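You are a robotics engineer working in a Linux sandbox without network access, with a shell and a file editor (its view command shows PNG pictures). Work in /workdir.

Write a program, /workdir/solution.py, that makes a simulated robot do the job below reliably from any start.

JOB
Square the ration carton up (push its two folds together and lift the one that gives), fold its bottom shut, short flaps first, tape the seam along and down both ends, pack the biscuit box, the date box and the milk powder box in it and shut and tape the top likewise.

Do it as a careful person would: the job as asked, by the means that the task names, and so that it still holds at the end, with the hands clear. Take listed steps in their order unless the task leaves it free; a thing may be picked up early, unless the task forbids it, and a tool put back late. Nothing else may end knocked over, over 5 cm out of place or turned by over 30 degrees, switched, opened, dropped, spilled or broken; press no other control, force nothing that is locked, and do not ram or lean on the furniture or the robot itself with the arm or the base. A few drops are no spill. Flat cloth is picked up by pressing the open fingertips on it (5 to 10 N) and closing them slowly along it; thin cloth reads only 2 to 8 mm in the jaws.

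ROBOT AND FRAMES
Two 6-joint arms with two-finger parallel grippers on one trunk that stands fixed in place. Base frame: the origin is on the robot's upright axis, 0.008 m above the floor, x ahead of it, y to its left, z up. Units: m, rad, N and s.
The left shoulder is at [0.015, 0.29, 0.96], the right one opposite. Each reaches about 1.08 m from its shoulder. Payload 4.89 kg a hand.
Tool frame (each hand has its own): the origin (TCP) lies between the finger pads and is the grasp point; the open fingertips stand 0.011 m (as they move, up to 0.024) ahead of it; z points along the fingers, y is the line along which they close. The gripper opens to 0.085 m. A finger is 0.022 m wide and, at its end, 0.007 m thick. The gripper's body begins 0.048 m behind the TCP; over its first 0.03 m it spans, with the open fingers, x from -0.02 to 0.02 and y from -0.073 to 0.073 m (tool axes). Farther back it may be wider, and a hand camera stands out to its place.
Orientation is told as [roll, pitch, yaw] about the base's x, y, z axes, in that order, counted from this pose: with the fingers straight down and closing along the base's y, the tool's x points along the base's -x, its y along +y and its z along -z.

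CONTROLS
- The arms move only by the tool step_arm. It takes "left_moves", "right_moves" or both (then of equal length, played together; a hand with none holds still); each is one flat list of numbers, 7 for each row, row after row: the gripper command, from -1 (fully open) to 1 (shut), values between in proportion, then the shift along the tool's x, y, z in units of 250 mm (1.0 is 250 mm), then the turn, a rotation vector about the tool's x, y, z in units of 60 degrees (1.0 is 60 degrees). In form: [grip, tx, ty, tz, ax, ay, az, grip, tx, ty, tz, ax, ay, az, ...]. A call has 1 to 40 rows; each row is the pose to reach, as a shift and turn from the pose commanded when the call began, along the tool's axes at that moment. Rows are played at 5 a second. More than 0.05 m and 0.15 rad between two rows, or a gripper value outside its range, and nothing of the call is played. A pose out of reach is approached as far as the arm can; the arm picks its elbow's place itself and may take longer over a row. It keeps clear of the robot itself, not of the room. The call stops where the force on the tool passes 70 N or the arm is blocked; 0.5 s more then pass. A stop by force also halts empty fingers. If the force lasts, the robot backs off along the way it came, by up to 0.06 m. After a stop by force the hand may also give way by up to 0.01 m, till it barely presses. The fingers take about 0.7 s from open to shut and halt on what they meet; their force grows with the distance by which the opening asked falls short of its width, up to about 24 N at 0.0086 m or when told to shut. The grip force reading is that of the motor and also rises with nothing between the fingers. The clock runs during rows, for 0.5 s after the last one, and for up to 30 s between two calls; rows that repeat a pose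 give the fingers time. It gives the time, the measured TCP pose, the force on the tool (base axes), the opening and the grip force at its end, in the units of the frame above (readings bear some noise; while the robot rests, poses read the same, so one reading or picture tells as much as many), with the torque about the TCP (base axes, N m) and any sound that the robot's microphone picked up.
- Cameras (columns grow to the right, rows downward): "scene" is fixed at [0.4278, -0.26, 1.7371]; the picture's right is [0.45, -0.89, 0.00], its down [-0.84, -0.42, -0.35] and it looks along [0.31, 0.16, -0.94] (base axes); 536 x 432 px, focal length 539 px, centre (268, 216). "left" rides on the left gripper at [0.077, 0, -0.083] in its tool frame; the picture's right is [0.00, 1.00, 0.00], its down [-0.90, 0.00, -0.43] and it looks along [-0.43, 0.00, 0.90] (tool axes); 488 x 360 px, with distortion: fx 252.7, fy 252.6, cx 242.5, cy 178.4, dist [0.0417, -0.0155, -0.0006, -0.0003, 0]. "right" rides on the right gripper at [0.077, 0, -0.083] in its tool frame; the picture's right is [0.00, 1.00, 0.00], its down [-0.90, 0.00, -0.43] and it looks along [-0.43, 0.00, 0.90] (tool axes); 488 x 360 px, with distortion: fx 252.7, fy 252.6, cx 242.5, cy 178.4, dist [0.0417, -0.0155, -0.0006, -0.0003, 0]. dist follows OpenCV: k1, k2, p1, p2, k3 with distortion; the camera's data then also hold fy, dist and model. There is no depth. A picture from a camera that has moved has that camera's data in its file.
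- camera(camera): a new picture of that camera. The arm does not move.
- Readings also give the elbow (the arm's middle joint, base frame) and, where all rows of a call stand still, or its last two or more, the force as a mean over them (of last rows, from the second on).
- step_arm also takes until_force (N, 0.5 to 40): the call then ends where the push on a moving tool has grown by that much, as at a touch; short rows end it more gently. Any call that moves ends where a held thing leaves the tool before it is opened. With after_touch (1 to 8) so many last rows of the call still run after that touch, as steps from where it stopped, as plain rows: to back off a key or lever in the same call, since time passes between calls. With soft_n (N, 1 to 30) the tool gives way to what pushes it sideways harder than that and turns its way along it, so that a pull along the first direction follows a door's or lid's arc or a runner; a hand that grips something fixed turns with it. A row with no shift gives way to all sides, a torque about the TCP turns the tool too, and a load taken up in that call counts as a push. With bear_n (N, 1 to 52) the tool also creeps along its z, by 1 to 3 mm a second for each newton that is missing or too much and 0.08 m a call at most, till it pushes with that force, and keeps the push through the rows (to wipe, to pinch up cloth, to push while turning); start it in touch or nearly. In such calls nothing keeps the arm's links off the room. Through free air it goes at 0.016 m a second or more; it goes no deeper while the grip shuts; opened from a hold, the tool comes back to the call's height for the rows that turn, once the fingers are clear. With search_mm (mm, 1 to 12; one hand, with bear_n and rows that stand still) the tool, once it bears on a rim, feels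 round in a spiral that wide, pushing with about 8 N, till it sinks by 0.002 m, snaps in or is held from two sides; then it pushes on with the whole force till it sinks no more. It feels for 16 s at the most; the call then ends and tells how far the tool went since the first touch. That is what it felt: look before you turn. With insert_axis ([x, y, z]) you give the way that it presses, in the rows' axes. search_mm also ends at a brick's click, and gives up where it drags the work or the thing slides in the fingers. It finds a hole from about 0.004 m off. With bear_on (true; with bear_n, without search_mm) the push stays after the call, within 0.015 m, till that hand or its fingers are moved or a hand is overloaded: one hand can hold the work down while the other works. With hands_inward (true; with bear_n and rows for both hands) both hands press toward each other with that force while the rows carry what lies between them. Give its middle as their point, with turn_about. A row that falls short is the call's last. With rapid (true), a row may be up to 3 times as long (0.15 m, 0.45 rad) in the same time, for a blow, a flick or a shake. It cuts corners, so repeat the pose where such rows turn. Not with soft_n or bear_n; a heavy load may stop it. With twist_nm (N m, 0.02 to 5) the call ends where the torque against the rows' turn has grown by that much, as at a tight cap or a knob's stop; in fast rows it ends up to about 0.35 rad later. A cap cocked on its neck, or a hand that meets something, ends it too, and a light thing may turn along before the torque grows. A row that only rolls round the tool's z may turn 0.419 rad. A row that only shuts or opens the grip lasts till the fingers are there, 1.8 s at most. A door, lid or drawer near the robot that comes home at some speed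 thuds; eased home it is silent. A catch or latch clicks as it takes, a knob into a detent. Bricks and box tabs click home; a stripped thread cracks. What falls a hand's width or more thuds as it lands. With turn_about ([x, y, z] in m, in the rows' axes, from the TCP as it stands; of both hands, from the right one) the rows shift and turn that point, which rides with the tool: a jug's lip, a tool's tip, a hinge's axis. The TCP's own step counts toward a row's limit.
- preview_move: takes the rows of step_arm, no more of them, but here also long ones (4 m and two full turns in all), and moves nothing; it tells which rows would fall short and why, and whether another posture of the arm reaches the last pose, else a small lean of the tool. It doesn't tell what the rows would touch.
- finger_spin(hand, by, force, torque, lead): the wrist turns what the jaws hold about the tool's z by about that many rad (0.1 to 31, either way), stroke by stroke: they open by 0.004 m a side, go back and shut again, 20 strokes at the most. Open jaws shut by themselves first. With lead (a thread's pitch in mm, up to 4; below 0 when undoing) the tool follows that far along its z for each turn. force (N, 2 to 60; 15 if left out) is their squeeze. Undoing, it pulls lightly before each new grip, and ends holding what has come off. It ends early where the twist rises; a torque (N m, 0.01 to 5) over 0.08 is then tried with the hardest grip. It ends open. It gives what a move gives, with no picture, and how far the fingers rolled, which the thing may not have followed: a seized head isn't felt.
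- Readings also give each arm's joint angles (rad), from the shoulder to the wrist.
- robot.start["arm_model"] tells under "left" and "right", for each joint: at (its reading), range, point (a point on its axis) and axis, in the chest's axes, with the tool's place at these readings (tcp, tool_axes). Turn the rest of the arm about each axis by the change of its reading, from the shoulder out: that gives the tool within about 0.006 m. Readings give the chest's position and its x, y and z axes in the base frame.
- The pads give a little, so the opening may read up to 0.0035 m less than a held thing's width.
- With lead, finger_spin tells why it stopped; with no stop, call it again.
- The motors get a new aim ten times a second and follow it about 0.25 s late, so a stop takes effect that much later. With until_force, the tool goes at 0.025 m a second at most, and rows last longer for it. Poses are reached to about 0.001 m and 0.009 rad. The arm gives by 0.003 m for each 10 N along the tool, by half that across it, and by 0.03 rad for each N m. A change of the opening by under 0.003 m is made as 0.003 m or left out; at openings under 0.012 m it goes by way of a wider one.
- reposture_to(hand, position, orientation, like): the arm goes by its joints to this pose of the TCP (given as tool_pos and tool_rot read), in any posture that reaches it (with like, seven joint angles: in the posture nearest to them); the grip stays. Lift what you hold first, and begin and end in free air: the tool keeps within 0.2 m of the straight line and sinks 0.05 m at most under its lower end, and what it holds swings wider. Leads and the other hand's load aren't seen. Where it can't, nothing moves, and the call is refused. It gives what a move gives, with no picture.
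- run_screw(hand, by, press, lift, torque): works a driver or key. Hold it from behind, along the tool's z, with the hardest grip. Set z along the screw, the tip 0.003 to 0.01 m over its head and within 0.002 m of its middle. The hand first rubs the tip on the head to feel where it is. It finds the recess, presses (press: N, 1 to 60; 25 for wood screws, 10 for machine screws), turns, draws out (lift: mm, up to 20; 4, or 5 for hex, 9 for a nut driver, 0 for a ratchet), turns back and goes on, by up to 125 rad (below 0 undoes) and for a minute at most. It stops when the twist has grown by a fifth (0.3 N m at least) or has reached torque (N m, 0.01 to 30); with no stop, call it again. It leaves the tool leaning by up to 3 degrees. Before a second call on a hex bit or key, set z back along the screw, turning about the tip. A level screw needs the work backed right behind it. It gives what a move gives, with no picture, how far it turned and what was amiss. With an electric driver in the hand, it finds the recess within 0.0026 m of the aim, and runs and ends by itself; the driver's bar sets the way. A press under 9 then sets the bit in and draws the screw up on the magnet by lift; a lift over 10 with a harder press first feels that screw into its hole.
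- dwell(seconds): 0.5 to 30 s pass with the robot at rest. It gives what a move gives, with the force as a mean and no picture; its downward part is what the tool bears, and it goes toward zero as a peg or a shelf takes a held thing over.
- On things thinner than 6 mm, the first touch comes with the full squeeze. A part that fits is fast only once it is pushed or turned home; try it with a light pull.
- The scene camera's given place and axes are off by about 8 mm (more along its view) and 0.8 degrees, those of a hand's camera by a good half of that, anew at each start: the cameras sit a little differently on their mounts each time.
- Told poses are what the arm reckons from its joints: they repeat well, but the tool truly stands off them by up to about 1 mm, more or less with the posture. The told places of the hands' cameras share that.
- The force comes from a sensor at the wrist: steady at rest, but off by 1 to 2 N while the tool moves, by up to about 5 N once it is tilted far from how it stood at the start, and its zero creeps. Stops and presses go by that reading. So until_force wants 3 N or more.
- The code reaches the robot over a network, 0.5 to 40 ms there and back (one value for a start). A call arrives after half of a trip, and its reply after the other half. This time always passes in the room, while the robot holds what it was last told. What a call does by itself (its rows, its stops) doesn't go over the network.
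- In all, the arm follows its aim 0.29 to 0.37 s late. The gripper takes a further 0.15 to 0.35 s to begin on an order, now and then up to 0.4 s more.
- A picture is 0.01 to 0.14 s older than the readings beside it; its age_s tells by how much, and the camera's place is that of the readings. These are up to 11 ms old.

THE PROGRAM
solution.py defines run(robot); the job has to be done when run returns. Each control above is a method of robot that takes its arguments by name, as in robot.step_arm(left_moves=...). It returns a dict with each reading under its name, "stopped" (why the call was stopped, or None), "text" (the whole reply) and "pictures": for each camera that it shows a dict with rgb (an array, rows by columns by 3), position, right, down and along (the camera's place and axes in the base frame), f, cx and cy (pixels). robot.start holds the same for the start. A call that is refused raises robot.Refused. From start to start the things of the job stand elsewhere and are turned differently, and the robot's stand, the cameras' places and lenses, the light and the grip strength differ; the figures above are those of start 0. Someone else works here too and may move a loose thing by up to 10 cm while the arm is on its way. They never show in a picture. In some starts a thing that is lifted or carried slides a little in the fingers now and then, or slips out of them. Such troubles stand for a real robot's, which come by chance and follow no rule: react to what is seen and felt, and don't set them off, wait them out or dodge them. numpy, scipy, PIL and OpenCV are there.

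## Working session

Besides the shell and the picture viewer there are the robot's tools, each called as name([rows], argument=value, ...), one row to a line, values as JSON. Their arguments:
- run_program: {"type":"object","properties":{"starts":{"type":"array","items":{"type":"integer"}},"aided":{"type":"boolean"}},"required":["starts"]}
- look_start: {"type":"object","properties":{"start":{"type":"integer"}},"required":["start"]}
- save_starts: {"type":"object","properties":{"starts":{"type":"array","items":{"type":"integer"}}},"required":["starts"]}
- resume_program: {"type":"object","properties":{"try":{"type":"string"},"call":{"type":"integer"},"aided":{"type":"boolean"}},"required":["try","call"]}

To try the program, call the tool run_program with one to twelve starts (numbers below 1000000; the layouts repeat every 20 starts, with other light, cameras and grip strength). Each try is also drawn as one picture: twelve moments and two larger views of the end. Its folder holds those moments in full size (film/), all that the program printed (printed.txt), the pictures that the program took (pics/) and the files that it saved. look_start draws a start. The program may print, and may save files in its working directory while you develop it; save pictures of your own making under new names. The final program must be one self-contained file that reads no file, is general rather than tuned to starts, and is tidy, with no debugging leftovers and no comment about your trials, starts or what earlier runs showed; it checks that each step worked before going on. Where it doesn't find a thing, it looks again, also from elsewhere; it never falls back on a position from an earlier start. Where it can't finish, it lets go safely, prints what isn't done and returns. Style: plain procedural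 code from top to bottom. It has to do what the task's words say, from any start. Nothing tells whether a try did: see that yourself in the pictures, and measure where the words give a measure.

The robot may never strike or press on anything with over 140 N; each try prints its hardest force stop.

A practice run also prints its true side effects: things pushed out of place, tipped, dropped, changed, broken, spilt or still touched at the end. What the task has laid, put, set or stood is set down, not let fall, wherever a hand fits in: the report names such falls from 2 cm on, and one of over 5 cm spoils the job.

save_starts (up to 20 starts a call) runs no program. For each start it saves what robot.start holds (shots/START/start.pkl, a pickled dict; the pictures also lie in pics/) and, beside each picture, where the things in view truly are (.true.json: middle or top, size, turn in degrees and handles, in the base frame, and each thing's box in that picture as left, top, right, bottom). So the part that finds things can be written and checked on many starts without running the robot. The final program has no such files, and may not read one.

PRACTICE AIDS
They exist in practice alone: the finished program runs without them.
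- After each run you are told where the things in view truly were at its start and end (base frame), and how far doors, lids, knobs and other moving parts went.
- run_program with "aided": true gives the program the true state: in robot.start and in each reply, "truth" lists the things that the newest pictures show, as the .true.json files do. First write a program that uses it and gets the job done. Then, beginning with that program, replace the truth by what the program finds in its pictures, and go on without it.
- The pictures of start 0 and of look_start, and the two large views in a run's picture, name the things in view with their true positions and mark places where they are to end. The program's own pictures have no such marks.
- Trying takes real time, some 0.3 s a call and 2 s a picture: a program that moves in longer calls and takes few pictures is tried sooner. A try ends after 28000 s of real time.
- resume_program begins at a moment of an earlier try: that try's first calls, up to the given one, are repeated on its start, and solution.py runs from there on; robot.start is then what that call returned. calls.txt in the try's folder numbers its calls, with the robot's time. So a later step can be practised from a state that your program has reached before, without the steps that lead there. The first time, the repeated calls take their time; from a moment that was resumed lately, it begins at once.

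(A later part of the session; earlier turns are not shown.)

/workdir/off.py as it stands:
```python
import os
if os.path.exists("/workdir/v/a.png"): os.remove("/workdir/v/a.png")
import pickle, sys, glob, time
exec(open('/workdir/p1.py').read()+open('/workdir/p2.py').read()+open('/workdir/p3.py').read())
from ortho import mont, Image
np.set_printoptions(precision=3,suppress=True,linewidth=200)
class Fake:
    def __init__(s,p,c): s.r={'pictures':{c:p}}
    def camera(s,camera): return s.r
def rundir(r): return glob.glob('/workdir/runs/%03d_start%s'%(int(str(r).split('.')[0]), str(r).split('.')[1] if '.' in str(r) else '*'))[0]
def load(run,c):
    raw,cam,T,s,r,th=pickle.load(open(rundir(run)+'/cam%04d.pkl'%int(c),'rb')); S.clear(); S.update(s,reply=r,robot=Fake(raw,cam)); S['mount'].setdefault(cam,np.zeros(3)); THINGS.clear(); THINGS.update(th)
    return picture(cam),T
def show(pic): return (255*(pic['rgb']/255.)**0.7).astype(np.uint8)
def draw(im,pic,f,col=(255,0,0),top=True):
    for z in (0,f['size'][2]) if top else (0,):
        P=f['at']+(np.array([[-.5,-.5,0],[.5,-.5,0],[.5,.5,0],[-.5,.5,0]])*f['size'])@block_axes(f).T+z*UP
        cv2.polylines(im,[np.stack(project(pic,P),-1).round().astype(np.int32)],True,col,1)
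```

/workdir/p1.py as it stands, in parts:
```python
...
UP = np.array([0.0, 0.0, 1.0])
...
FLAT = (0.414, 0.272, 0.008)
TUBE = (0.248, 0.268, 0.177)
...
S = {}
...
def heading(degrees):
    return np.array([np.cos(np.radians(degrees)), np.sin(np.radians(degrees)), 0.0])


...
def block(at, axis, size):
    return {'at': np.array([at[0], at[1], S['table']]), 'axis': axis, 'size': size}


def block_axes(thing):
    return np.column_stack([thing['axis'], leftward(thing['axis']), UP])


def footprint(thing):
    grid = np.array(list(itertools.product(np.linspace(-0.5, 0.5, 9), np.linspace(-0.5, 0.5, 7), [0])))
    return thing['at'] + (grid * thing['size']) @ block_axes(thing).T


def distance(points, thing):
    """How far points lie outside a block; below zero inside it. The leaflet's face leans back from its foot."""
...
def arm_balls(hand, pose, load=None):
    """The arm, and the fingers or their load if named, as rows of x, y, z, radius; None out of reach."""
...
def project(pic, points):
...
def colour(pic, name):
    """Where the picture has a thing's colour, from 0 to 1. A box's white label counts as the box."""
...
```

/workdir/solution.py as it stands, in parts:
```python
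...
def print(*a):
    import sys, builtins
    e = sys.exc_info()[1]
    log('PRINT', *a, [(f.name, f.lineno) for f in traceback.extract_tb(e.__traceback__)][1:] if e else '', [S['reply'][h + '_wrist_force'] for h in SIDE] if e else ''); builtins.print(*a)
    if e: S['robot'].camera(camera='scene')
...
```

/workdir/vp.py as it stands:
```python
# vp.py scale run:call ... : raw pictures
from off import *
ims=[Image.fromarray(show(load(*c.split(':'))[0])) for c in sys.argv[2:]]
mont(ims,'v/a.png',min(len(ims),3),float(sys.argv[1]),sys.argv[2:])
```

View /workdir/v/a.png

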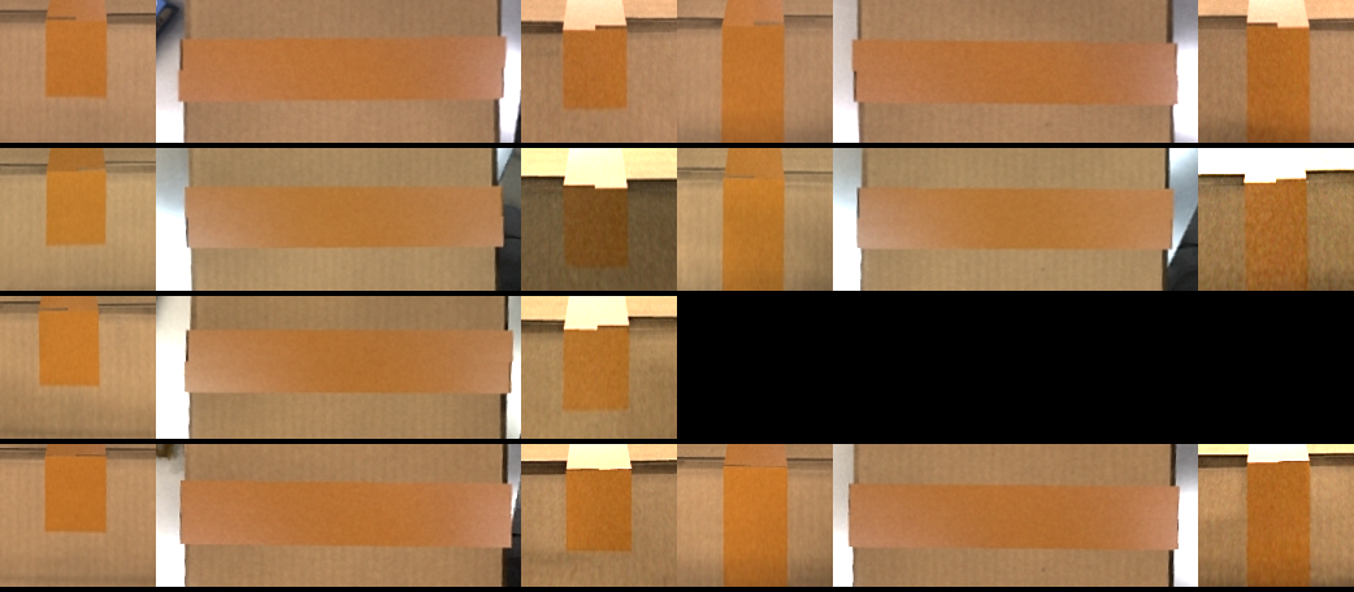

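View /workdir/runs/056_start21/film.png

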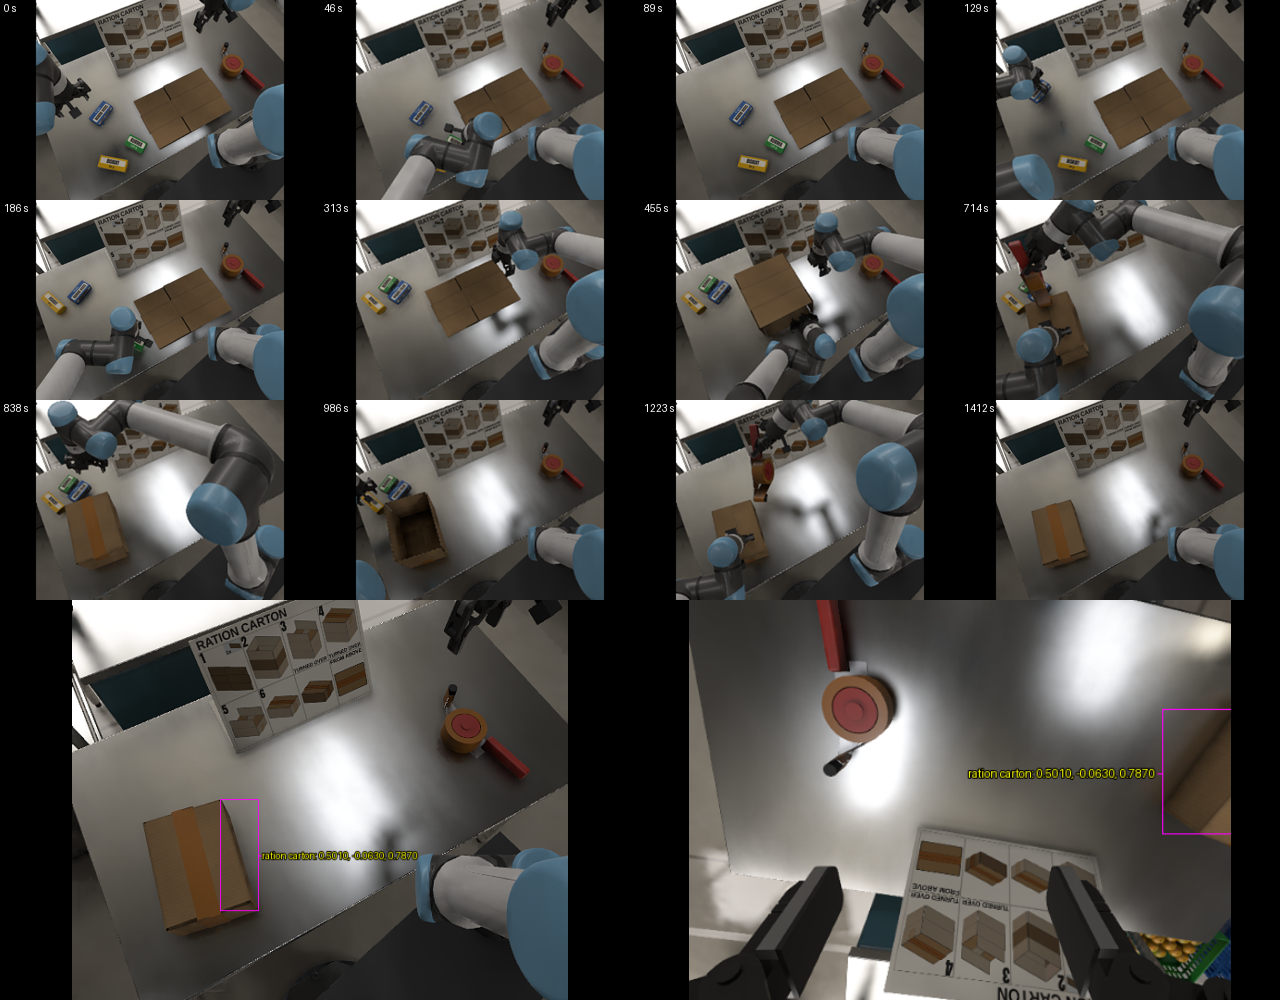

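```bash
cd /workdir; cat > peek.py <<'E'
def run(robot):
    r = robot.camera(camera='scene')
    for t in r.get('truth', []):
        if t['name'] in ('ration carton',) or 'wall' in t['name'] or 'gun' in t['name']: print(t['name'], t.get('centre'), t.get('yaw'), t.get('now'))
    print(robot.start['left_wrist_force'], robot.start['right_wrist_force'])
E
cp peek.py solution.py
```

```text
(no output)
```

resume_program(try="runs/056_start25", call=111, aided=true)

```text
start 25: the program ran to its end; ended at 261 s after 1 calls; force stops 0; side effects: ration carton front bottom is still touched; picture: runs/058_start25/film.png
truly, at the start (base frame, m): ration carton middle [0.48, -0.117, 0.739], turned -88.0 degrees; biscuit box middle [0.435, 0.238, 0.755], turned -172.0 degrees; ration carton inside top [0.435, -0.119, 0.825], turned -88.0 degrees; date box middle [0.376, 0.088, 0.753], turned 76.0 degrees; milk powder box middle [0.591, 0.187, 0.757], turned 45.0 degrees; ration carton back top flap middle [0.581, -0.283, 0.748], turned to 0.0 degrees (shut 90.0, open 0.0); ration carton back wall middle [0.487, -0.287, 0.748], turned to 178.0 degrees (shut 90.0, open 0.0); ration carton front top flap middle [0.573, -0.113, 0.739], turned to 0.0 degrees (shut 90.0, open 0.0); red tape gun middle [0.548, -0.479, 0.766], turned 16.0 degrees; ration carton left top flap middle [0.568, -0.079, 0.746], turned to 0.0 degrees (shut 90.0, open 0.0); ration carton back bottom flap middle [0.393, -0.291, 0.748], turned to 0.0 degrees (shut 90.0, open 0.0); leaflet middle [0.812, -0.056, 0.87], turned -85.0 degrees; ration carton left wall middle [0.478, -0.082, 0.746], turned to 2.0 degrees (shut 90.0, open 0.0); ration carton front bottom flap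 middle [0.386, -0.121, 0.739], turned to 0.0 degrees (shut 90.0, open 0.0); ration carton left bottom flap middle [0.388, -0.086, 0.746], turned to 0.0 degrees (shut 90.0, open 0.0)
truly, at the end (base frame, m): ration carton middle [0.48, -0.059, 0.739], turned -89.0 degrees; biscuit box middle [0.435, 0.238, 0.755], turned -172.0 degrees; ration carton inside top [0.435, -0.06, 0.825], turned -89.0 degrees; date box middle [0.296, 0.189, 0.753], turned 75.0 degrees; milk powder box middle [0.591, 0.327, 0.757], turned 45.0 degrees; ration carton front bottom flap middle [0.386, -0.061, 0.739], turned to -0.0 degrees (shut 90.0, open 0.0); ration carton left bottom flap middle [0.389, -0.018, 0.776], turned to 0.0 degrees (shut 90.0, open 0.0); ration carton back bottom flap middle [0.39, -0.217, 0.811], turned to 0.0 degrees (shut 90.0, open 0.0); ration carton right bottom flap middle [0.395, -0.26, 0.773], turned to -0.0 degrees (shut 90.0, open 0.0); ration carton left wall middle [0.479, -0.016, 0.776], turned to 23.6 degrees (shut 90.0, open 0.0); ration carton back wall middle [0.484, -0.215, 0.811], turned to 156.4 degrees (shut 90.0, open 0.0); ration carton right wall middle [0.485, -0.258, 0.773], turned to 23.6 degrees (shut 90.0, open 0.0); ration carton front top flap middle [0.573, -0.057, 0.739], turned to 0.0 degrees (shut 90.0, open 0.0); ration carton left top flap middle [0.568, -0.014, 0.776], turned to 0.0 degrees (shut 90.0, open 0.0); ration carton back top flap middle [0.578, -0.212, 0.811], turned to 0.0 degrees (shut 90.0, open 0.0); ration carton right top flap middle [0.575, -0.255, 0.773], turned to -0.0 degrees (shut 90.0, open 0.0)
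truly, parts that move: ration carton back top flap turns from 90 (shut) to 0 (open) degrees: 0 at the start, 0 to 0 on the way, 0 at the end; ration carton back wall turns from 90 (shut) to 0 (open) degrees: 178 at the start, 93.9 to 178 on the way, 156.4 at the end; ration carton front top flap turns from 90 (shut) to 0 (open) degrees: 0 at the start, 0 to 0 on the way, 0 at the end; ration carton left top flap turns from 90 (shut) to 0 (open) degrees: 0 at the start, 0 to 0 on the way, 0 at the end; ration carton back bottom flap turns from 90 (shut) to 0 (open) degrees: 0 at the start, 0 to 0 on the way, 0 at the end; ration carton left wall turns from 90 (shut) to 0 (open) degrees: 2 at the start, 2 to 86.1 on the way, 23.6 at the end; ration carton front bottom flap turns from 90 (shut) to 0 (open) degrees: 0 at the start, 0 to 0 on the way, -0 at the end; ration carton left bottom flap turns from 90 (shut) to 0 (open) degrees: 0 at the start, 0 to 0 on the way, 0 at the end
ration carton [0.48, -0.059, 0.739] -89.0 None
ration carton left wall [0.479, -0.016, 0.776] None 23.6
ration carton back wall [0.484, -0.215, 0.811] None 156.4
red tape gun [0.548, -0.479, 0.766] 16.0 None
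[-3.3, -0.4, 11.6] [-0.2, -0.3, -0.4]
```

resume_program(try="runs/056_start25", call=115, aided=true)

```text
start 25: the program ran to its end; ended at 297 s after 1 calls; force stops 0; side effects: ration carton right is still touched; ration carton front bottom is still touched; ration carton right bottom is still touched; picture: runs/059_start25/film.png
truly, at the start (base frame, m): ration carton middle [0.48, -0.117, 0.739], turned -88.0 degrees; biscuit box middle [0.435, 0.238, 0.755], turned -172.0 degrees; ration carton inside top [0.435, -0.119, 0.825], turned -88.0 degrees; date box middle [0.376, 0.088, 0.753], turned 76.0 degrees; milk powder box middle [0.591, 0.187, 0.757], turned 45.0 degrees; ration carton back top flap middle [0.581, -0.283, 0.748], turned to 0.0 degrees (shut 90.0, open 0.0); ration carton back wall middle [0.487, -0.287, 0.748], turned to 178.0 degrees (shut 90.0, open 0.0); ration carton front top flap middle [0.573, -0.113, 0.739], turned to 0.0 degrees (shut 90.0, open 0.0); red tape gun middle [0.548, -0.479, 0.766], turned 16.0 degrees; ration carton left top flap middle [0.568, -0.079, 0.746], turned to 0.0 degrees (shut 90.0, open 0.0); ration carton back bottom flap middle [0.393, -0.291, 0.748], turned to 0.0 degrees (shut 90.0, open 0.0); leaflet middle [0.812, -0.056, 0.87], turned -85.0 degrees; ration carton left wall middle [0.478, -0.082, 0.746], turned to 2.0 degrees (shut 90.0, open 0.0); ration carton front bottom flap middle [0.386, -0.121, 0.739], turned to 0.0 degrees (shut 90.0, open 0.0); ration carton left bottom flap middle [0.388, -0.086, 0.746], turned to 0.0 degrees (shut 90.0, open 0.0)
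truly, at the end (base frame, m): ration carton middle [0.484, -0.075, 0.739], turned -94.0 degrees; biscuit box middle [0.435, 0.238, 0.755], turned -172.0 degrees; ration carton inside top [0.439, -0.072, 0.825], turned -94.0 degrees; date box middle [0.296, 0.189, 0.753], turned 75.0 degrees; milk powder box middle [0.591, 0.327, 0.757], turned 45.0 degrees; ration carton right bottom flap middle [0.39, -0.134, 0.805], turned to -3.8 degrees (shut 90.0, open 0.0); ration carton front bottom flap middle [0.39, -0.069, 0.739], turned to -0.0 degrees (shut 90.0, open 0.0); ration carton right wall middle [0.48, -0.138, 0.804], turned to 133.3 degrees (shut 90.0, open 0.0); ration carton right top flap middle [0.569, -0.144, 0.803], turned to -0.0 degrees (shut 90.0, open 0.0); ration carton back wall middle [0.491, 0.041, 0.866], turned to 46.7 degrees (shut 90.0, open 0.0); ration carton back bottom flap middle [0.398, 0.047, 0.866], turned to 0.0 degrees (shut 90.0, open 0.0); ration carton back top flap middle [0.585, 0.035, 0.866], turned to 0.0 degrees (shut 90.0, open 0.0); ration carton front top flap middle [0.577, -0.081, 0.739], turned to 0.0 degrees (shut 90.0, open 0.0); ration carton left wall middle [0.496, 0.104, 0.801], turned to 133.3 degrees (shut 90.0, open 0.0); ration carton left bottom flap middle [0.406, 0.11, 0.801], turned to 0.0 degrees (shut 90.0, open 0.0); ration carton left top flap middle [0.585, 0.098, 0.801], turned to 0.0 degrees (shut 90.0, open 0.0)
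truly, parts that move: ration carton back top flap turns from 90 (shut) to 0 (open) degrees: 0 at the start, 0 to 0 on the way, 0 at the end; ration carton back wall turns from 90 (shut) to 0 (open) degrees: 178 at the start, 46.7 to 178 on the way, 46.7 at the end; ration carton front top flap turns from 90 (shut) to 0 (open) degrees: 0 at the start, 0 to 0 on the way, 0 at the end; ration carton left top flap turns from 90 (shut) to 0 (open) degrees: 0 at the start, 0 to 0 on the way, 0 at the end; ration carton back bottom flap turns from 90 (shut) to 0 (open) degrees: 0 at the start, 0 to 0 on the way, 0 at the end; ration carton left wall turns from 90 (shut) to 0 (open) degrees: 2 at the start, 2 to 133.3 on the way, 133.3 at the end; ration carton front bottom flap turns from 90 (shut) to 0 (open) degrees: 0 at the start, 0 to 0 on the way, -0 at the end; ration carton left bottom flap turns from 90 (shut) to 0 (open) degrees: 0 at the start, 0 to 0 on the way, 0 at the end
ration carton [0.484, -0.075, 0.739] -94.0 None
ration carton right wall [0.48, -0.138, 0.804] None 133.3
ration carton back wall [0.491, 0.041, 0.866] None 46.7
ration carton left wall [0.496, 0.104, 0.801] None 133.3
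[-2.8, -3.4, 10.8] [-0.5, 0.0, -0.2]
```

resume_program(try="runs/056_start25", call=114, aided=true)

```text
start 25: the program ran to its end; ended at 276 s after 1 calls; force stops 0; side effects: ration carton right is still touched; ration carton front bottom is still touched; ration carton right bottom is still touched; picture: runs/060_start25/film.png
truly, at the start (base frame, m): ration carton middle [0.48, -0.117, 0.739], turned -88.0 degrees; biscuit box middle [0.435, 0.238, 0.755], turned -172.0 degrees; ration carton inside top [0.435, -0.119, 0.825], turned -88.0 degrees; date box middle [0.376, 0.088, 0.753], turned 76.0 degrees; milk powder box middle [0.591, 0.187, 0.757], turned 45.0 degrees; ration carton back top flap middle [0.581, -0.283, 0.748], turned to 0.0 degrees (shut 90.0, open 0.0); ration carton back wall middle [0.487, -0.287, 0.748], turned to 178.0 degrees (shut 90.0, open 0.0); ration carton front top flap middle [0.573, -0.113, 0.739], turned to 0.0 degrees (shut 90.0, open 0.0); red tape gun middle [0.548, -0.479, 0.766], turned 16.0 degrees; ration carton left top flap middle [0.568, -0.079, 0.746], turned to 0.0 degrees (shut 90.0, open 0.0); ration carton back bottom flap middle [0.393, -0.291, 0.748], turned to 0.0 degrees (shut 90.0, open 0.0); leaflet middle [0.812, -0.056, 0.87], turned -85.0 degrees; ration carton left wall middle [0.478, -0.082, 0.746], turned to 2.0 degrees (shut 90.0, open 0.0); ration carton front bottom flap middle [0.386, -0.121, 0.739], turned to 0.0 degrees (shut 90.0, open 0.0); ration carton left bottom flap middle [0.388, -0.086, 0.746], turned to 0.0 degrees (shut 90.0, open 0.0)
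truly, at the end (base frame, m): ration carton middle [0.484, -0.075, 0.739], turned -94.0 degrees; biscuit box middle [0.435, 0.238, 0.755], turned -172.0 degrees; ration carton inside top [0.439, -0.072, 0.825], turned -94.0 degrees; date box middle [0.296, 0.189, 0.753], turned 75.0 degrees; milk powder box middle [0.591, 0.327, 0.757], turned 45.0 degrees; ration carton right bottom flap middle [0.39, -0.134, 0.805], turned to -3.9 degrees (shut 90.0, open 0.0); ration carton front bottom flap middle [0.39, -0.069, 0.739], turned to -0.0 degrees (shut 90.0, open 0.0); ration carton right wall middle [0.48, -0.138, 0.804], turned to 133.3 degrees (shut 90.0, open 0.0); ration carton right top flap middle [0.569, -0.144, 0.803], turned to -0.0 degrees (shut 90.0, open 0.0); ration carton back wall middle [0.491, 0.041, 0.866], turned to 46.7 degrees (shut 90.0, open 0.0); ration carton back bottom flap middle [0.398, 0.047, 0.866], turned to 0.0 degrees (shut 90.0, open 0.0); ration carton front top flap middle [0.577, -0.082, 0.739], turned to 0.0 degrees (shut 90.0, open 0.0); ration carton back top flap middle [0.585, 0.035, 0.866], turned to 0.0 degrees (shut 90.0, open 0.0); ration carton left wall middle [0.496, 0.104, 0.801], turned to 133.3 degrees (shut 90.0, open 0.0); ration carton left bottom flap middle [0.406, 0.11, 0.801], turned to 0.0 degrees (shut 90.0, open 0.0); ration carton left top flap middle [0.585, 0.098, 0.801], turned to 0.0 degrees (shut 90.0, open 0.0)
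truly, parts that move: ration carton back top flap turns from 90 (shut) to 0 (open) degrees: 0 at the start, 0 to 0 on the way, 0 at the end; ration carton back wall turns from 90 (shut) to 0 (open) degrees: 178 at the start, 46.7 to 178 on the way, 46.7 at the end; ration carton front top flap turns from 90 (shut) to 0 (open) degrees: 0 at the start, 0 to 0 on the way, 0 at the end; ration carton left top flap turns from 90 (shut) to 0 (open) degrees: 0 at the start, 0 to 0 on the way, 0 at the end; ration carton back bottom flap turns from 90 (shut) to 0 (open) degrees: 0 at the start, 0 to 0 on the way, 0 at the end; ration carton left wall turns from 90 (shut) to 0 (open) degrees: 2 at the start, 2 to 133.3 on the way, 133.3 at the end; ration carton front bottom flap turns from 90 (shut) to 0 (open) degrees: 0 at the start, 0 to 0 on the way, -0 at the end; ration carton left bottom flap turns from 90 (shut) to 0 (open) degrees: 0 at the start, 0 to 0 on the way, 0 at the end
ration carton [0.484, -0.075, 0.739] -94.0 None
ration carton right wall [0.48, -0.138, 0.804] None 133.3
ration carton back wall [0.491, 0.041, 0.866] None 46.7
ration carton left wall [0.496, 0.104, 0.801] None 133.3
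[-2.6, -3.7, 10.5] [-0.4, -0.1, -0.3]
```

```bash
cd /workdir; grep -n "square_up\|move\|go " runs/057_start25/log.txt | sed -n 1,60p | cut -c1-200 | tail -28; python3 -c "
from PIL import Image
import glob
a=[Image.open(sorted(glob.glob('runs/%s_start25/pics/*scene*.png'%r))[-1]).crop((60,100,400,432)).resize((680,664)) for r in ('058','059')]
m=Image.new('RGB',(1360,664)); m.paste(a[0],(0,0)); m.paste(a[1],(680,0)); m.point(lambda v:255*(v/255)**0.7).save('v/a.png')"
```

```text
1:  88 === step 6 square_up t=201
6:  97 go [0.48, -0.06, 0.739] -88.0 bw=178 lw=2 L [-0.1, 0.2, 0.0] R [0.0, -0.1, -0.2]
15: 113 square_up [0.48, -0.058, 0.742] -88.0 bw=94 lw=86 rw=86 L [-0.3, 1.8, 14.5] R [0.1, -1.9, 0.1]
17: 116 square_up [0.48, -0.06, 0.739] -89.0 bw=157 lw=23 rw=23 L [0.0, 0.2, 0.7] R [0.9, -0.4, -0.3]
22: 126 square_up [0.48, -0.06, 0.739] -89.0 bw=157 lw=23 rw=23 L [-0.8, 0.0, 0.0] R [0.4, -1.3, 0.2]
23: 128 square_up [0.48, -0.06, 0.739] -89.0 bw=157 lw=23 rw=23 L [-1.2, -0.1, 0.2] R [0.1, -1.2, 0.0]
24: 130 square_up [0.48, -0.06, 0.739] -89.0 bw=157 lw=23 rw=23 L [-1.4, 0.2, -0.1] R [-0.1, -0.6, -0.3]
25: 132 square_up [0.48, -0.06, 0.739] -89.0 bw=157 lw=23 rw=23 L [-2.5, -1.3, 0.6] R [0.4, 0.4, 0.0]
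26: 134 square_up [0.48, -0.06, 0.739] -89.0 bw=157 lw=23 rw=23 L [-1.9, -0.5, 0.3] R [0.9, -0.1, -0.6]
33: 146 square_up [0.48, -0.06, 0.739] -89.0 bw=157 lw=23 rw=23 L [-4.0, -0.6, 11.5] R [0.3, -0.2, -0.6]
34: 148 square_up [0.48, -0.06, 0.739] -89.0 bw=157 lw=23 rw=23 L [-4.3, 0.2, 11.9] R [0.7, -0.5, -1.0]
35: 150 square_up [0.48, -0.06, 0.739] -89.0 bw=157 lw=23 rw=23 L [-4.9, -0.4, 12.0] R [-0.5, 0.7, -0.3]
51: 180 square_up [0.48, -0.06, 0.739] -88.0 bw=100 lw=80 rw=80 L [-3.6, 0.0, 11.5] R [0.0, 0.3, -0.9]
52: 182 square_up [0.48, -0.06, 0.739] -88.0 bw=100 lw=80 rw=80 L [-4.3, -0.2, 12.1] R [0.4, 0.6, -0.6]
53: 184 square_up [0.48, -0.06, 0.739] -88.0 bw=100 lw=80 rw=80 L [-3.7, -0.1, 12.2] R [0.1, 0.4, 0.0]
54: 186 square_up [0.48, -0.06, 0.739] -88.0 bw=100 lw=80 rw=80 L [-4.1, -0.2, 11.7] R [0.0, -0.4, -0.3]
55: 188 square_up [0.48, -0.06, 0.739] -88.0 bw=100 lw=80 rw=80 L [-4.6, -0.8, 11.6] R [0.1, -1.0, -0.7]
```

View /workdir/v/a.png

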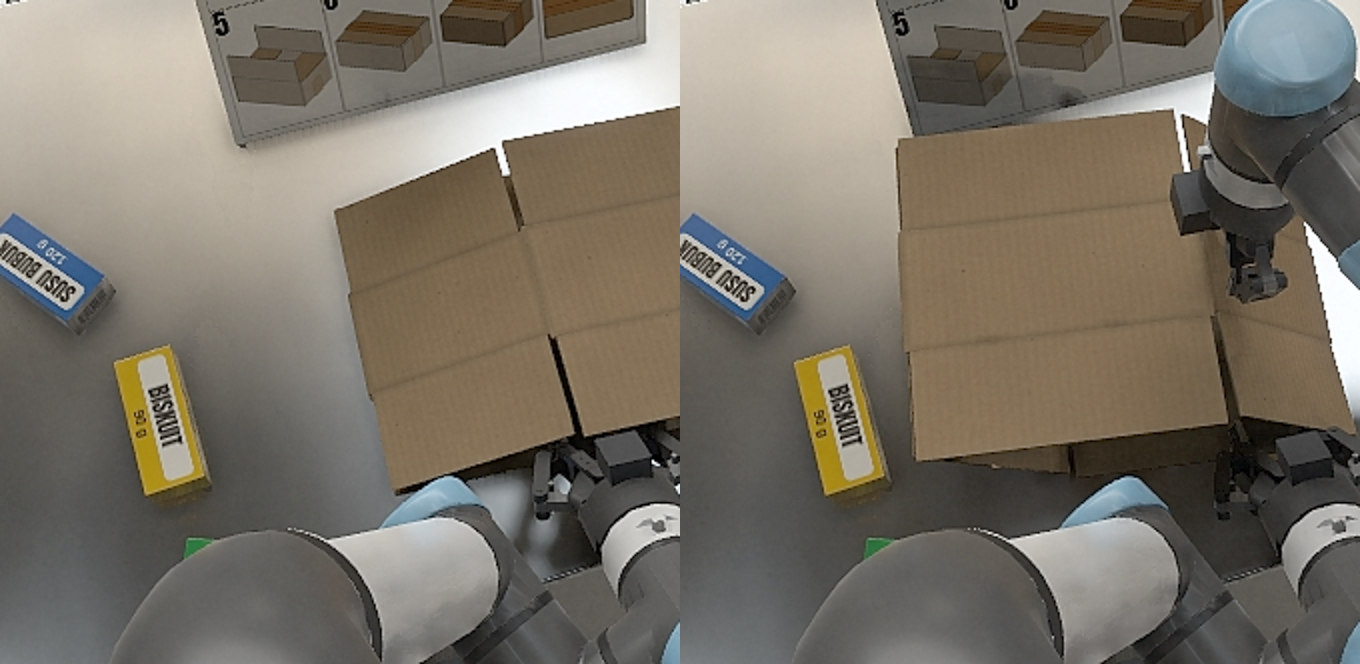

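```bash
cd /workdir; sed -n 35,51p runs/057_start25/log.txt | cut -c1-200; grep site runs/056_start*/log.txt | cut -c1-150; cat > t.py <<'E'
from off import *
load('56.25',119)
flat=S['flat']; print(flat, S['left'][0])
B=arm_balls('left', S['left'],'fingers')
d=distance(B[:,:3], dict(flat,size=(FLAT[0],*TUBE[1:])))-B[:,3]
for i,(b,x) in enumerate(zip(B,d)): 
    if x<0.06: print(i,(b[:3]-flat['at'])@block_axes(flat),b[3],round(x,3))
E
python3 t.py
```

```text
 150 square_up [0.48, -0.06, 0.739] -89.0 bw=157 lw=23 rw=23 L [-4.9, -0.4, 12.0] R [-0.5, 0.7, -0.3]
 152 attempt [0.48, -0.06, 0.739] -89.0 bw=150 lw=30 rw=30 L [-3.7, -0.3, 11.8] R [0.6, -2.3, -0.5]
 154 attempt [0.48, -0.06, 0.739] -88.0 bw=125 lw=55 rw=55 L [-4.2, -0.4, 11.6] R [0.4, -1.9, 0.8]
 156 attempt [0.48, -0.06, 0.739] -88.0 bw=100 lw=80 rw=80 L [-4.3, -0.2, 11.6] R [0.0, -1.9, -0.6]
 158 attempt [0.48, -0.06, 0.739] -88.0 bw=76 lw=104 rw=104 L [-4.4, -0.4, 11.7] R [0.6, -1.4, -0.9]
 160 attempt [0.48, -0.06, 0.739] -88.0 bw=52 lw=128 rw=128 L [-4.2, -0.4, 11.7] R [0.0, -0.9, 0.1]
 163 attempt [0.48, -0.06, 0.739] -88.0 bw=77 lw=103 rw=103 L [-4.0, -0.1, 11.9] R [1.1, 0.1, -1.5]
 165 attempt [0.48, -0.06, 0.739] -88.0 bw=100 lw=80 rw=80 L [-4.1, 0.2, 11.8] R [0.3, 0.1, 0.2]
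 167 attempt [0.48, -0.06, 0.739] -88.0 bw=100 lw=80 rw=80 L [-3.5, 0.3, 11.8] R [1.0, 0.5, -0.6]
 169 nudge [0.48, -0.06, 0.739] -88.0 bw=100 lw=80 rw=80 L [-3.6, -0.1, 12.0] R [0.4, -0.5, -1.5]
 171 look_at [0.48, -0.06, 0.739] -88.0 bw=100 lw=80 rw=80 L [-4.2, -0.5, 11.8] R [-0.4, 0.6, -1.1]
 173 look_at [0.48, -0.06, 0.739] -88.0 bw=100 lw=80 rw=80 L [-3.9, -0.9, 11.4] R [0.3, 0.3, -0.9]
 175 look_at [0.48, -0.06, 0.739] -88.0 bw=100 lw=80 rw=80 L [-3.4, -0.3, 11.5] R [0.3, -0.1, -1.4]
 177 look_at [0.48, -0.06, 0.739] -88.0 bw=100 lw=80 rw=80 L [-4.0, -0.4, 11.6] R [0.3, -0.6, -1.3]
 178 see carton [ 0.478 -0.088]  -88 h0.177 fit 0.77 ERR [28. -2.] mm -0.5 deg bw=100 lw=80 rw=80
 178 see carton [ 0.542 -0.128]  -90 h0.008 fit 0.39 ERR [-19.  59.] mm -1.5 deg bw=100 lw=80 rw=80
 180 square_up [0.48, -0.06, 0.739] -88.0 bw=100 lw=80 rw=80 L [-3.6, 0.0, 11.5] R [0.0, 0.3, -0.9]
runs/056_start20/log.txt:  35 === step 5 choose_sites t=90
runs/056_start20/log.txt:  40 site [ 0.691 -0.095] -79 off 0.274 margin 0.027 (0, 48, 0)
runs/056_start20/log.txt:  40 site [0.53 0.01] 160 off 0.020 margin 0.026 (0, 48, 0)
runs/056_start21/log.txt:  33 === step 5 choose_sites t=89
runs/056_start21/log.txt:  38 site [ 0.548 -0.291] -102 off 0.161 margin 0.027 (0, 40, 0)
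runs/056_start21/log.txt:  38 site [0.53 0.01] 160 off 0.020 margin 0.026 (0, 40, 0)
runs/056_start21/log.txt: 401 === step 13 bring_to_site t=960
runs/056_start25/log.txt:  37 === step 5 choose_sites t=86
runs/056_start25/log.txt:  41 site [ 0.481 -0.143] -88 off 0.060 margin 0.022 (0, 48, 0)
runs/056_start25/log.txt:  41 site [ 0.51  -0.005] 158 off 0.047 margin 0.018 (0, 48, 0)
runs/056_start27/log.txt:  31 === step 5 choose_sites t=88
runs/056_start27/log.txt:  35 site [ 0.502 -0.136] -93 off 0.063 margin 0.028 (0, 20, 0)
runs/056_start27/log.txt:  35 site [0.53 0.01] 160 off 0.020 margin 0.026 (0, 20, 0)
runs/056_start27/log.txt: 602 === step 13 bring_to_site t=1258
runs/056_start28/log.txt:  31 === step 5 choose_sites t=81
runs/056_start28/log.txt:  35 site [ 0.598 -0.276] -90 off 0.035 margin 0.025 (0, 48, 0)
runs/056_start28/log.txt:  35 site [0.53 0.01] 160 off 0.020 margin 0.026 (0, 48, 0)
runs/056_start28/log.txt: 395 === step 13 bring_to_site t=933
runs/056_start37/log.txt:  32 === step 5 choose_sites t=78
runs/056_start37/log.txt:  36 site [ 0.501 -0.1  ] -101 off 0.171 margin 0.025 (0, 48, 0)
runs/056_start37/log.txt:  36 site [0.53 0.03] 150 off 0.035 margin 0.026 (0, 48, 0)
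runs/056_start38/log.txt:  49 === step 5 choose_sites t=108
runs/056_start38/log.txt:  53 site [ 0.494 -0.127] -90 off 0.020 margin 0.028 (0, 36, 4)
runs/056_start38/log.txt:  53 site [0.53 0.01] 160 off 0.020 margin 0.026 (0, 36, 4)
runs/056_start38/log.txt: 385 === step 13 bring_to_site t=904
runs/056_start39/log.txt:  47 === step 5 choose_sites t=98
runs/056_start39/log.txt:  53 site [ 0.543 -0.266] -104 off 0.080 margin 0.024 (0, 48, 0)
runs/056_start39/log.txt:  53 site [0.53 0.01] 160 off 0.020 margin 0.026 (0, 48, 0)
runs/056_start39/log.txt: 390 === step 13 bring_to_site t=879
{'at': array([ 0.481, -0.146,  0.736]), 'axis': array([ 0.026, -1.   ,  0.   ]), 'size': (0.414, 0.272, 0.008), 'fit': np.float64(0.7527370191425162)} [ 0.353 -0.114  0.758]
15 [-0.191 -0.224  0.2  ] 0.042 0.051
16 [-0.175 -0.217  0.154] 0.042 0.041
17 [-0.181 -0.205  0.154] 0.046 0.025
24 [-0.035 -0.232  0.127] 0.046 0.052
25 [-0.035 -0.206  0.1  ] 0.046 0.026
26 [ 0.015 -0.167  0.061] 0.022 0.011
27 [-0.018 -0.167  0.061] 0.022 0.011
28 [-0.052 -0.167  0.061] 0.022 0.011
29 [-0.085 -0.167  0.061] 0.022 0.011
31 [ 0.005 -0.124  0.019] 0.015 -0.025
32 [-0.022 -0.124  0.019] 0.015 -0.025
33 [-0.048 -0.124  0.019] 0.015 -0.025
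34 [-0.075 -0.124  0.019] 0.015 -0.025
```

resume_program(try="runs/056_start25", call=113, aided=true)

```text
start 25: the program ran to its end; ended at 267 s after 1 calls; force stops 0; side effects: ration carton front bottom is still touched; picture: runs/061_start25/film.png
truly, at the start (base frame, m): ration carton middle [0.48, -0.117, 0.739], turned -88.0 degrees; biscuit box middle [0.435, 0.238, 0.755], turned -172.0 degrees; ration carton inside top [0.435, -0.119, 0.825], turned -88.0 degrees; date box middle [0.376, 0.088, 0.753], turned 76.0 degrees; milk powder box middle [0.591, 0.187, 0.757], turned 45.0 degrees; ration carton back top flap middle [0.581, -0.283, 0.748], turned to 0.0 degrees (shut 90.0, open 0.0); ration carton back wall middle [0.487, -0.287, 0.748], turned to 178.0 degrees (shut 90.0, open 0.0); ration carton front top flap middle [0.573, -0.113, 0.739], turned to 0.0 degrees (shut 90.0, open 0.0); red tape gun middle [0.548, -0.479, 0.766], turned 16.0 degrees; ration carton left top flap middle [0.568, -0.079, 0.746], turned to 0.0 degrees (shut 90.0, open 0.0); ration carton back bottom flap middle [0.393, -0.291, 0.748], turned to 0.0 degrees (shut 90.0, open 0.0); leaflet middle [0.812, -0.056, 0.87], turned -85.0 degrees; ration carton left wall middle [0.478, -0.082, 0.746], turned to 2.0 degrees (shut 90.0, open 0.0); ration carton front bottom flap middle [0.386, -0.121, 0.739], turned to 0.0 degrees (shut 90.0, open 0.0); ration carton left bottom flap middle [0.388, -0.086, 0.746], turned to 0.0 degrees (shut 90.0, open 0.0)
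truly, at the end (base frame, m): ration carton middle [0.48, -0.059, 0.739], turned -89.0 degrees; biscuit box middle [0.435, 0.238, 0.755], turned -172.0 degrees; ration carton inside top [0.435, -0.06, 0.825], turned -89.0 degrees; date box middle [0.296, 0.189, 0.753], turned 75.0 degrees; milk powder box middle [0.591, 0.327, 0.757], turned 45.0 degrees; ration carton front bottom flap middle [0.386, -0.061, 0.739], turned to -0.0 degrees (shut 90.0, open 0.0); ration carton left bottom flap middle [0.389, -0.018, 0.776], turned to 0.0 degrees (shut 90.0, open 0.0); ration carton right wall middle [0.485, -0.258, 0.773], turned to 23.6 degrees (shut 90.0, open 0.0); ration carton back bottom flap middle [0.39, -0.217, 0.811], turned to 0.0 degrees (shut 90.0, open 0.0); red tape gun middle [0.548, -0.479, 0.766], turned 16.0 degrees; ration carton right top flap middle [0.575, -0.255, 0.773], turned to -0.0 degrees (shut 90.0, open 0.0); ration carton right bottom flap middle [0.395, -0.26, 0.773], turned to -0.0 degrees (shut 90.0, open 0.0); ration carton back wall middle [0.484, -0.215, 0.811], turned to 156.4 degrees (shut 90.0, open 0.0); ration carton left wall middle [0.479, -0.016, 0.776], turned to 23.6 degrees (shut 90.0, open 0.0); ration carton back top flap middle [0.577, -0.212, 0.811], turned to 0.0 degrees (shut 90.0, open 0.0); ration carton front top flap middle [0.573, -0.057, 0.739], turned to 0.0 degrees (shut 90.0, open 0.0)
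truly, parts that move: ration carton back top flap turns from 90 (shut) to 0 (open) degrees: 0 at the start, 0 to 0 on the way, 0 at the end; ration carton back wall turns from 90 (shut) to 0 (open) degrees: 178 at the start, 156.4 to 178 on the way, 156.4 at the end; ration carton front top flap turns from 90 (shut) to 0 (open) degrees: 0 at the start, 0 to 0 on the way, 0 at the end; ration carton left top flap turns from 90 (shut) to 0 (open) degrees: 0 at the start, 0 to 0 on the way, 0 at the end; ration carton back bottom flap turns from 90 (shut) to 0 (open) degrees: 0 at the start, 0 to 0 on the way, 0 at the end; ration carton left wall turns from 90 (shut) to 0 (open) degrees: 2 at the start, 2 to 23.6 on the way, 23.6 at the end; ration carton front bottom flap turns from 90 (shut) to 0 (open) degrees: 0 at the start, 0 to 0 on the way, -0 at the end; ration carton left bottom flap turns from 90 (shut) to 0 (open) degrees: 0 at the start, 0 to 0 on the way, 0 at the end
ration carton [0.48, -0.059, 0.739] -89.0 None
ration carton right wall [0.485, -0.258, 0.773] None 23.6
red tape gun [0.548, -0.479, 0.766] 16.0 None
ration carton back wall [0.484, -0.215, 0.811] None 156.4
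ration carton left wall [0.479, -0.016, 0.776] None 23.6
[-3.9, -0.6, 11.6] [0.3, -0.1, -0.2]
```

```bash
cd /workdir; python3 vp.py 0.85 56.25:125 56.25:180 56.25:176 56.25:201 56.25:208 56.25:220; for s in 20 21 27 28 37 38 39; do echo $s; sed -n '/step 6/,/step 8/p' runs/056_start$s/log.txt | grep -E "h0.177|h0.008 fit 0.[78]" | cut -c1-60 | tr '\n' ' '; echo; done
```

```text
20
  42 see carton [ 0.752 -0.254]  -49 h0.008 fit 0.76    120 see carton [ 0.694 -0.103]  -78 h0.008 fit 0.77    137 see carton [ 0.691 -0.095]  -79 h0.008 fit 0.77    167 see carton [ 0.682 -0.039]  -78 h0.177 fit 0.76    169 see carton [ 0.682 -0.039]  -78 h0.177 fit 0.77    177 see carton [ 0.674 -0.   ]  -79 h0.177 fit 0.76    183 see carton [ 0.674 -0.   ]  -78 h0.177 fit 0.79    199 see carton [0.651 0.033]  -78 h0.177 fit 0.35   
21
  40 see carton [ 0.408 -0.371]  -102 h0.008 fit 0.79    114 see carton [ 0.536 -0.292]  -102 h0.008 fit 0.80    132 see carton [ 0.546 -0.292]  -102 h0.008 fit 0.80    161 see carton [ 0.556 -0.237]  -102 h0.177 fit 0.76    163 see carton [ 0.556 -0.237]  -101 h0.177 fit 0.74    171 see carton [ 0.565 -0.199]  -101 h0.177 fit 0.75    177 see carton [ 0.565 -0.199]  -101 h0.177 fit 0.77    193 see carton [ 0.558 -0.162]  -101 h0.177 fit 0.38   
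27
  37 see carton [ 0.482 -0.156]  -83 h0.008 fit 0.78     98 see carton [ 0.5   -0.137]  -93 h0.008 fit 0.79    128 see carton [ 0.501 -0.08 ]  -92 h0.177 fit 0.77    130 see carton [ 0.501 -0.08 ]  -92 h0.177 fit 0.76    138 see carton [ 0.503 -0.039]  -92 h0.177 fit 0.76    144 see carton [ 0.503 -0.039]  -92 h0.177 fit 0.77    162 see carton [0.492 0.003]  -92 h0.177 fit 0.39   
28
  37 see carton [ 0.598 -0.276]  -80 h0.008 fit 0.75     97 see carton [ 0.602 -0.275]  -88 h0.008 fit 0.75    129 see carton [ 0.598 -0.219]  -88 h0.177 fit 0.74    131 see carton [ 0.598 -0.221]  -88 h0.177 fit 0.72    139 see carton [ 0.597 -0.182]  -88 h0.177 fit 0.74    145 see carton [ 0.597 -0.182]  -88 h0.177 fit 0.75    160 see carton [ 0.627 -0.211]  -86 h0.177 fit 0.38   
37
  38 see carton [ 0.441 -0.26 ]  -101 h0.008 fit 0.78    105 see carton [ 0.498 -0.104]  -102 h0.008 fit 0.79    134 see carton [ 0.508 -0.049]  -102 h0.177 fit 0.75    136 see carton [ 0.51  -0.049]  -101 h0.177 fit 0.75    144 see carton [ 0.516 -0.01 ]  -102 h0.177 fit 0.75    151 see carton [ 0.518 -0.01 ]  -102 h0.177 fit 0.78    168 see carton [0.512 0.034]  -102 h0.177 fit 0.39   
38
  55 see carton [ 0.472 -0.127]  -90 h0.008 fit 0.79    102 see carton [ 0.492 -0.127]  -90 h0.008 fit 0.79    132 see carton [ 0.491 -0.069]  -91 h0.177 fit 0.78    140 see carton [ 0.491 -0.029]  -90 h0.177 fit 0.77    146 see carton [ 0.491 -0.029]  -91 h0.177 fit 0.79    163 see carton [0.478 0.014]  -92 h0.177 fit 0.39   
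39
  55 see carton [ 0.464 -0.264]  -104 h0.008 fit 0.80    113 see carton [ 0.535 -0.265]  -104 h0.008 fit 0.80    144 see carton [ 0.549 -0.212]  -104 h0.177 fit 0.77    146 see carton [ 0.549 -0.212]  -104 h0.177 fit 0.76    154 see carton [ 0.559 -0.172]  -104 h0.177 fit 0.76    160 see carton [ 0.561 -0.172]  -104 h0.177 fit 0.78    177 see carton [ 0.56  -0.129]  -104 h0.177 fit 0.39   
```

View /workdir/v/a.png

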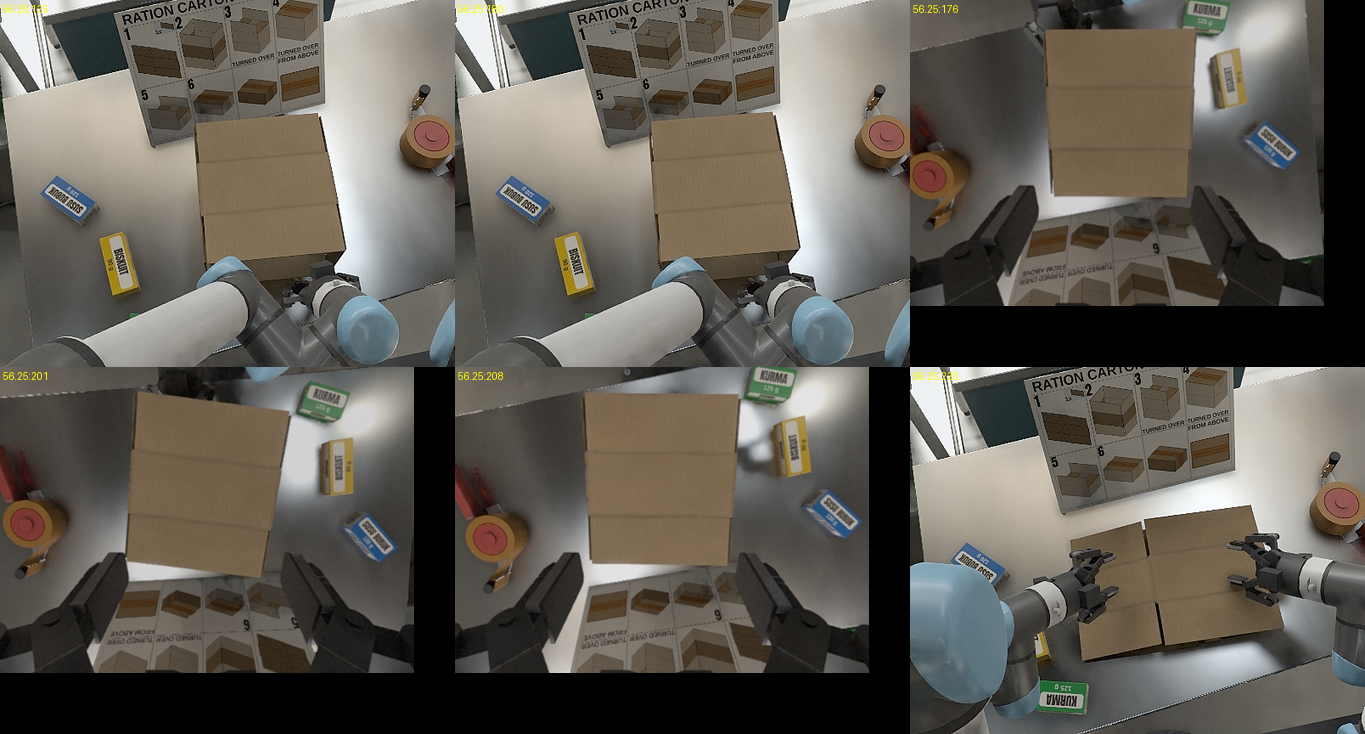

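```bash
cd /workdir; cat > t.py <<'E'
from off import *
from scipy.optimize import minimize
def corners(x,y,yaw,wall):
    axis=heading(yaw); fl=block([x,y],axis,TUBE)
    P=footprint(fl)
    return np.vstack([P,P+0.174*(np.cos(np.radians(wall))*axis+np.sin(np.radians(wall))*UP)+0.003*UP])
def score(p,pics):
    s=0
    for pic,m in pics:
        h=np.zeros(m.shape,np.uint8)
        cv2.fillConvexPoly(h,cv2.convexHull((16*np.column_stack(project(pic,corners(*p)))).astype(np.int32)),255,cv2.LINE_AA,4)
        s+=(h*(m-0.4)).sum()/255
    return -s
for c in (119,121,125,147,149,153,174,176,180,201,208,220,238):
    pic,T=load('56.25',c); pics=[(pic,colour(pic,'carton'))]
    R=[minimize(score,[0.48,-0.06,-90,w],args=(pics,),method='Nelder-Mead',options=dict(initial_simplex=np.array([0.48,-0.06,-90,w])+np.vstack([np.zeros(4),np.diag([0.03,0.03,6,10])]),xatol=0.05,fatol=2)) for w in (20,55,85,110)]
    print(c,'dist' in pic,[ (np.round(r.x,3).tolist(),round(r.fun)) for r in sorted(R,key=lambda r:r.fun)[:2]])
E
time python3 t.py; sed -n 204,222p runs/056_start25/calls.txt | tr '\n' ' '
```

```text
119 True [([0.483, -0.07, -94.716, 116.092], -19769), ([0.482, -0.071, -94.931, 117.126], -19764)]
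121 True [([0.484, -0.07, -93.835, 115.197], -19300), ([0.494, 0.059, -93.853, 66.996], -19091)]
125 False [([0.483, -0.112, -96.284, 105.929], -14901), ([0.483, -0.111, -96.822, 105.664], -14900)]
147 True [([0.486, -0.061, -95.842, 106.959], -19586), ([0.486, -0.061, -95.93, 107.169], -19585)]
149 True [([0.497, 0.051, -95.961, 69.741], -19405), ([0.486, -0.063, -95.916, 108.315], -19300)]
153 False [([0.485, -0.107, -97.097, 105.345], -14911), ([0.485, -0.108, -96.978, 105.455], -14909)]
174 True [([0.498, 0.037, -96.504, 71.171], -19171), ([0.487, -0.061, -96.962, 103.683], -19001)]
176 True [([0.499, 0.044, -96.941, 70.241], -18909), ([0.485, -0.074, -96.875, 109.029], -18889)]
180 False [([0.488, -0.111, -95.957, 105.962], -14987), ([0.488, -0.114, -95.339, 106.245], -14979)]
201 True [([0.493, -0.014, -96.223, 72.974], -19638), ([0.494, -0.013, -96.338, 72.697], -19633)]
208 True [([0.483, -0.117, -95.978, 107.961], -20023), ([0.494, -0.013, -95.95, 72.804], -20018)]
220 False [([0.481, -0.158, -90.504, 165.231], -14094), ([0.487, 0.013, -92.928, 13.644], -13937)]
238 False [([0.482, -0.156, -90.001, 160.65], -18961), ([0.486, 0.021, -92.935, 19.958], -18918)]
204 584.0 s step_arm 205 591.9 s step_arm 206 592.7 s step_arm 207 598.1 s step_arm 208 598.1 s camera 209 605.6 s step_arm 210 608.0 s step_arm 211 613.6 s step_arm 212 616.0 s step_arm 213 617.0 s step_arm 214 618.0 s step_arm 215 619.0 s step_arm 216 620.0 s step_arm 217 621.0 s step_arm 218 622.0 s step_arm 219 623.0 s step_arm 220 623.0 s camera 221 624.2 s step_arm 222 625.4 s step_arm 
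real	0m2.172s
user	0m2.176s
sys	0m0.103s
```

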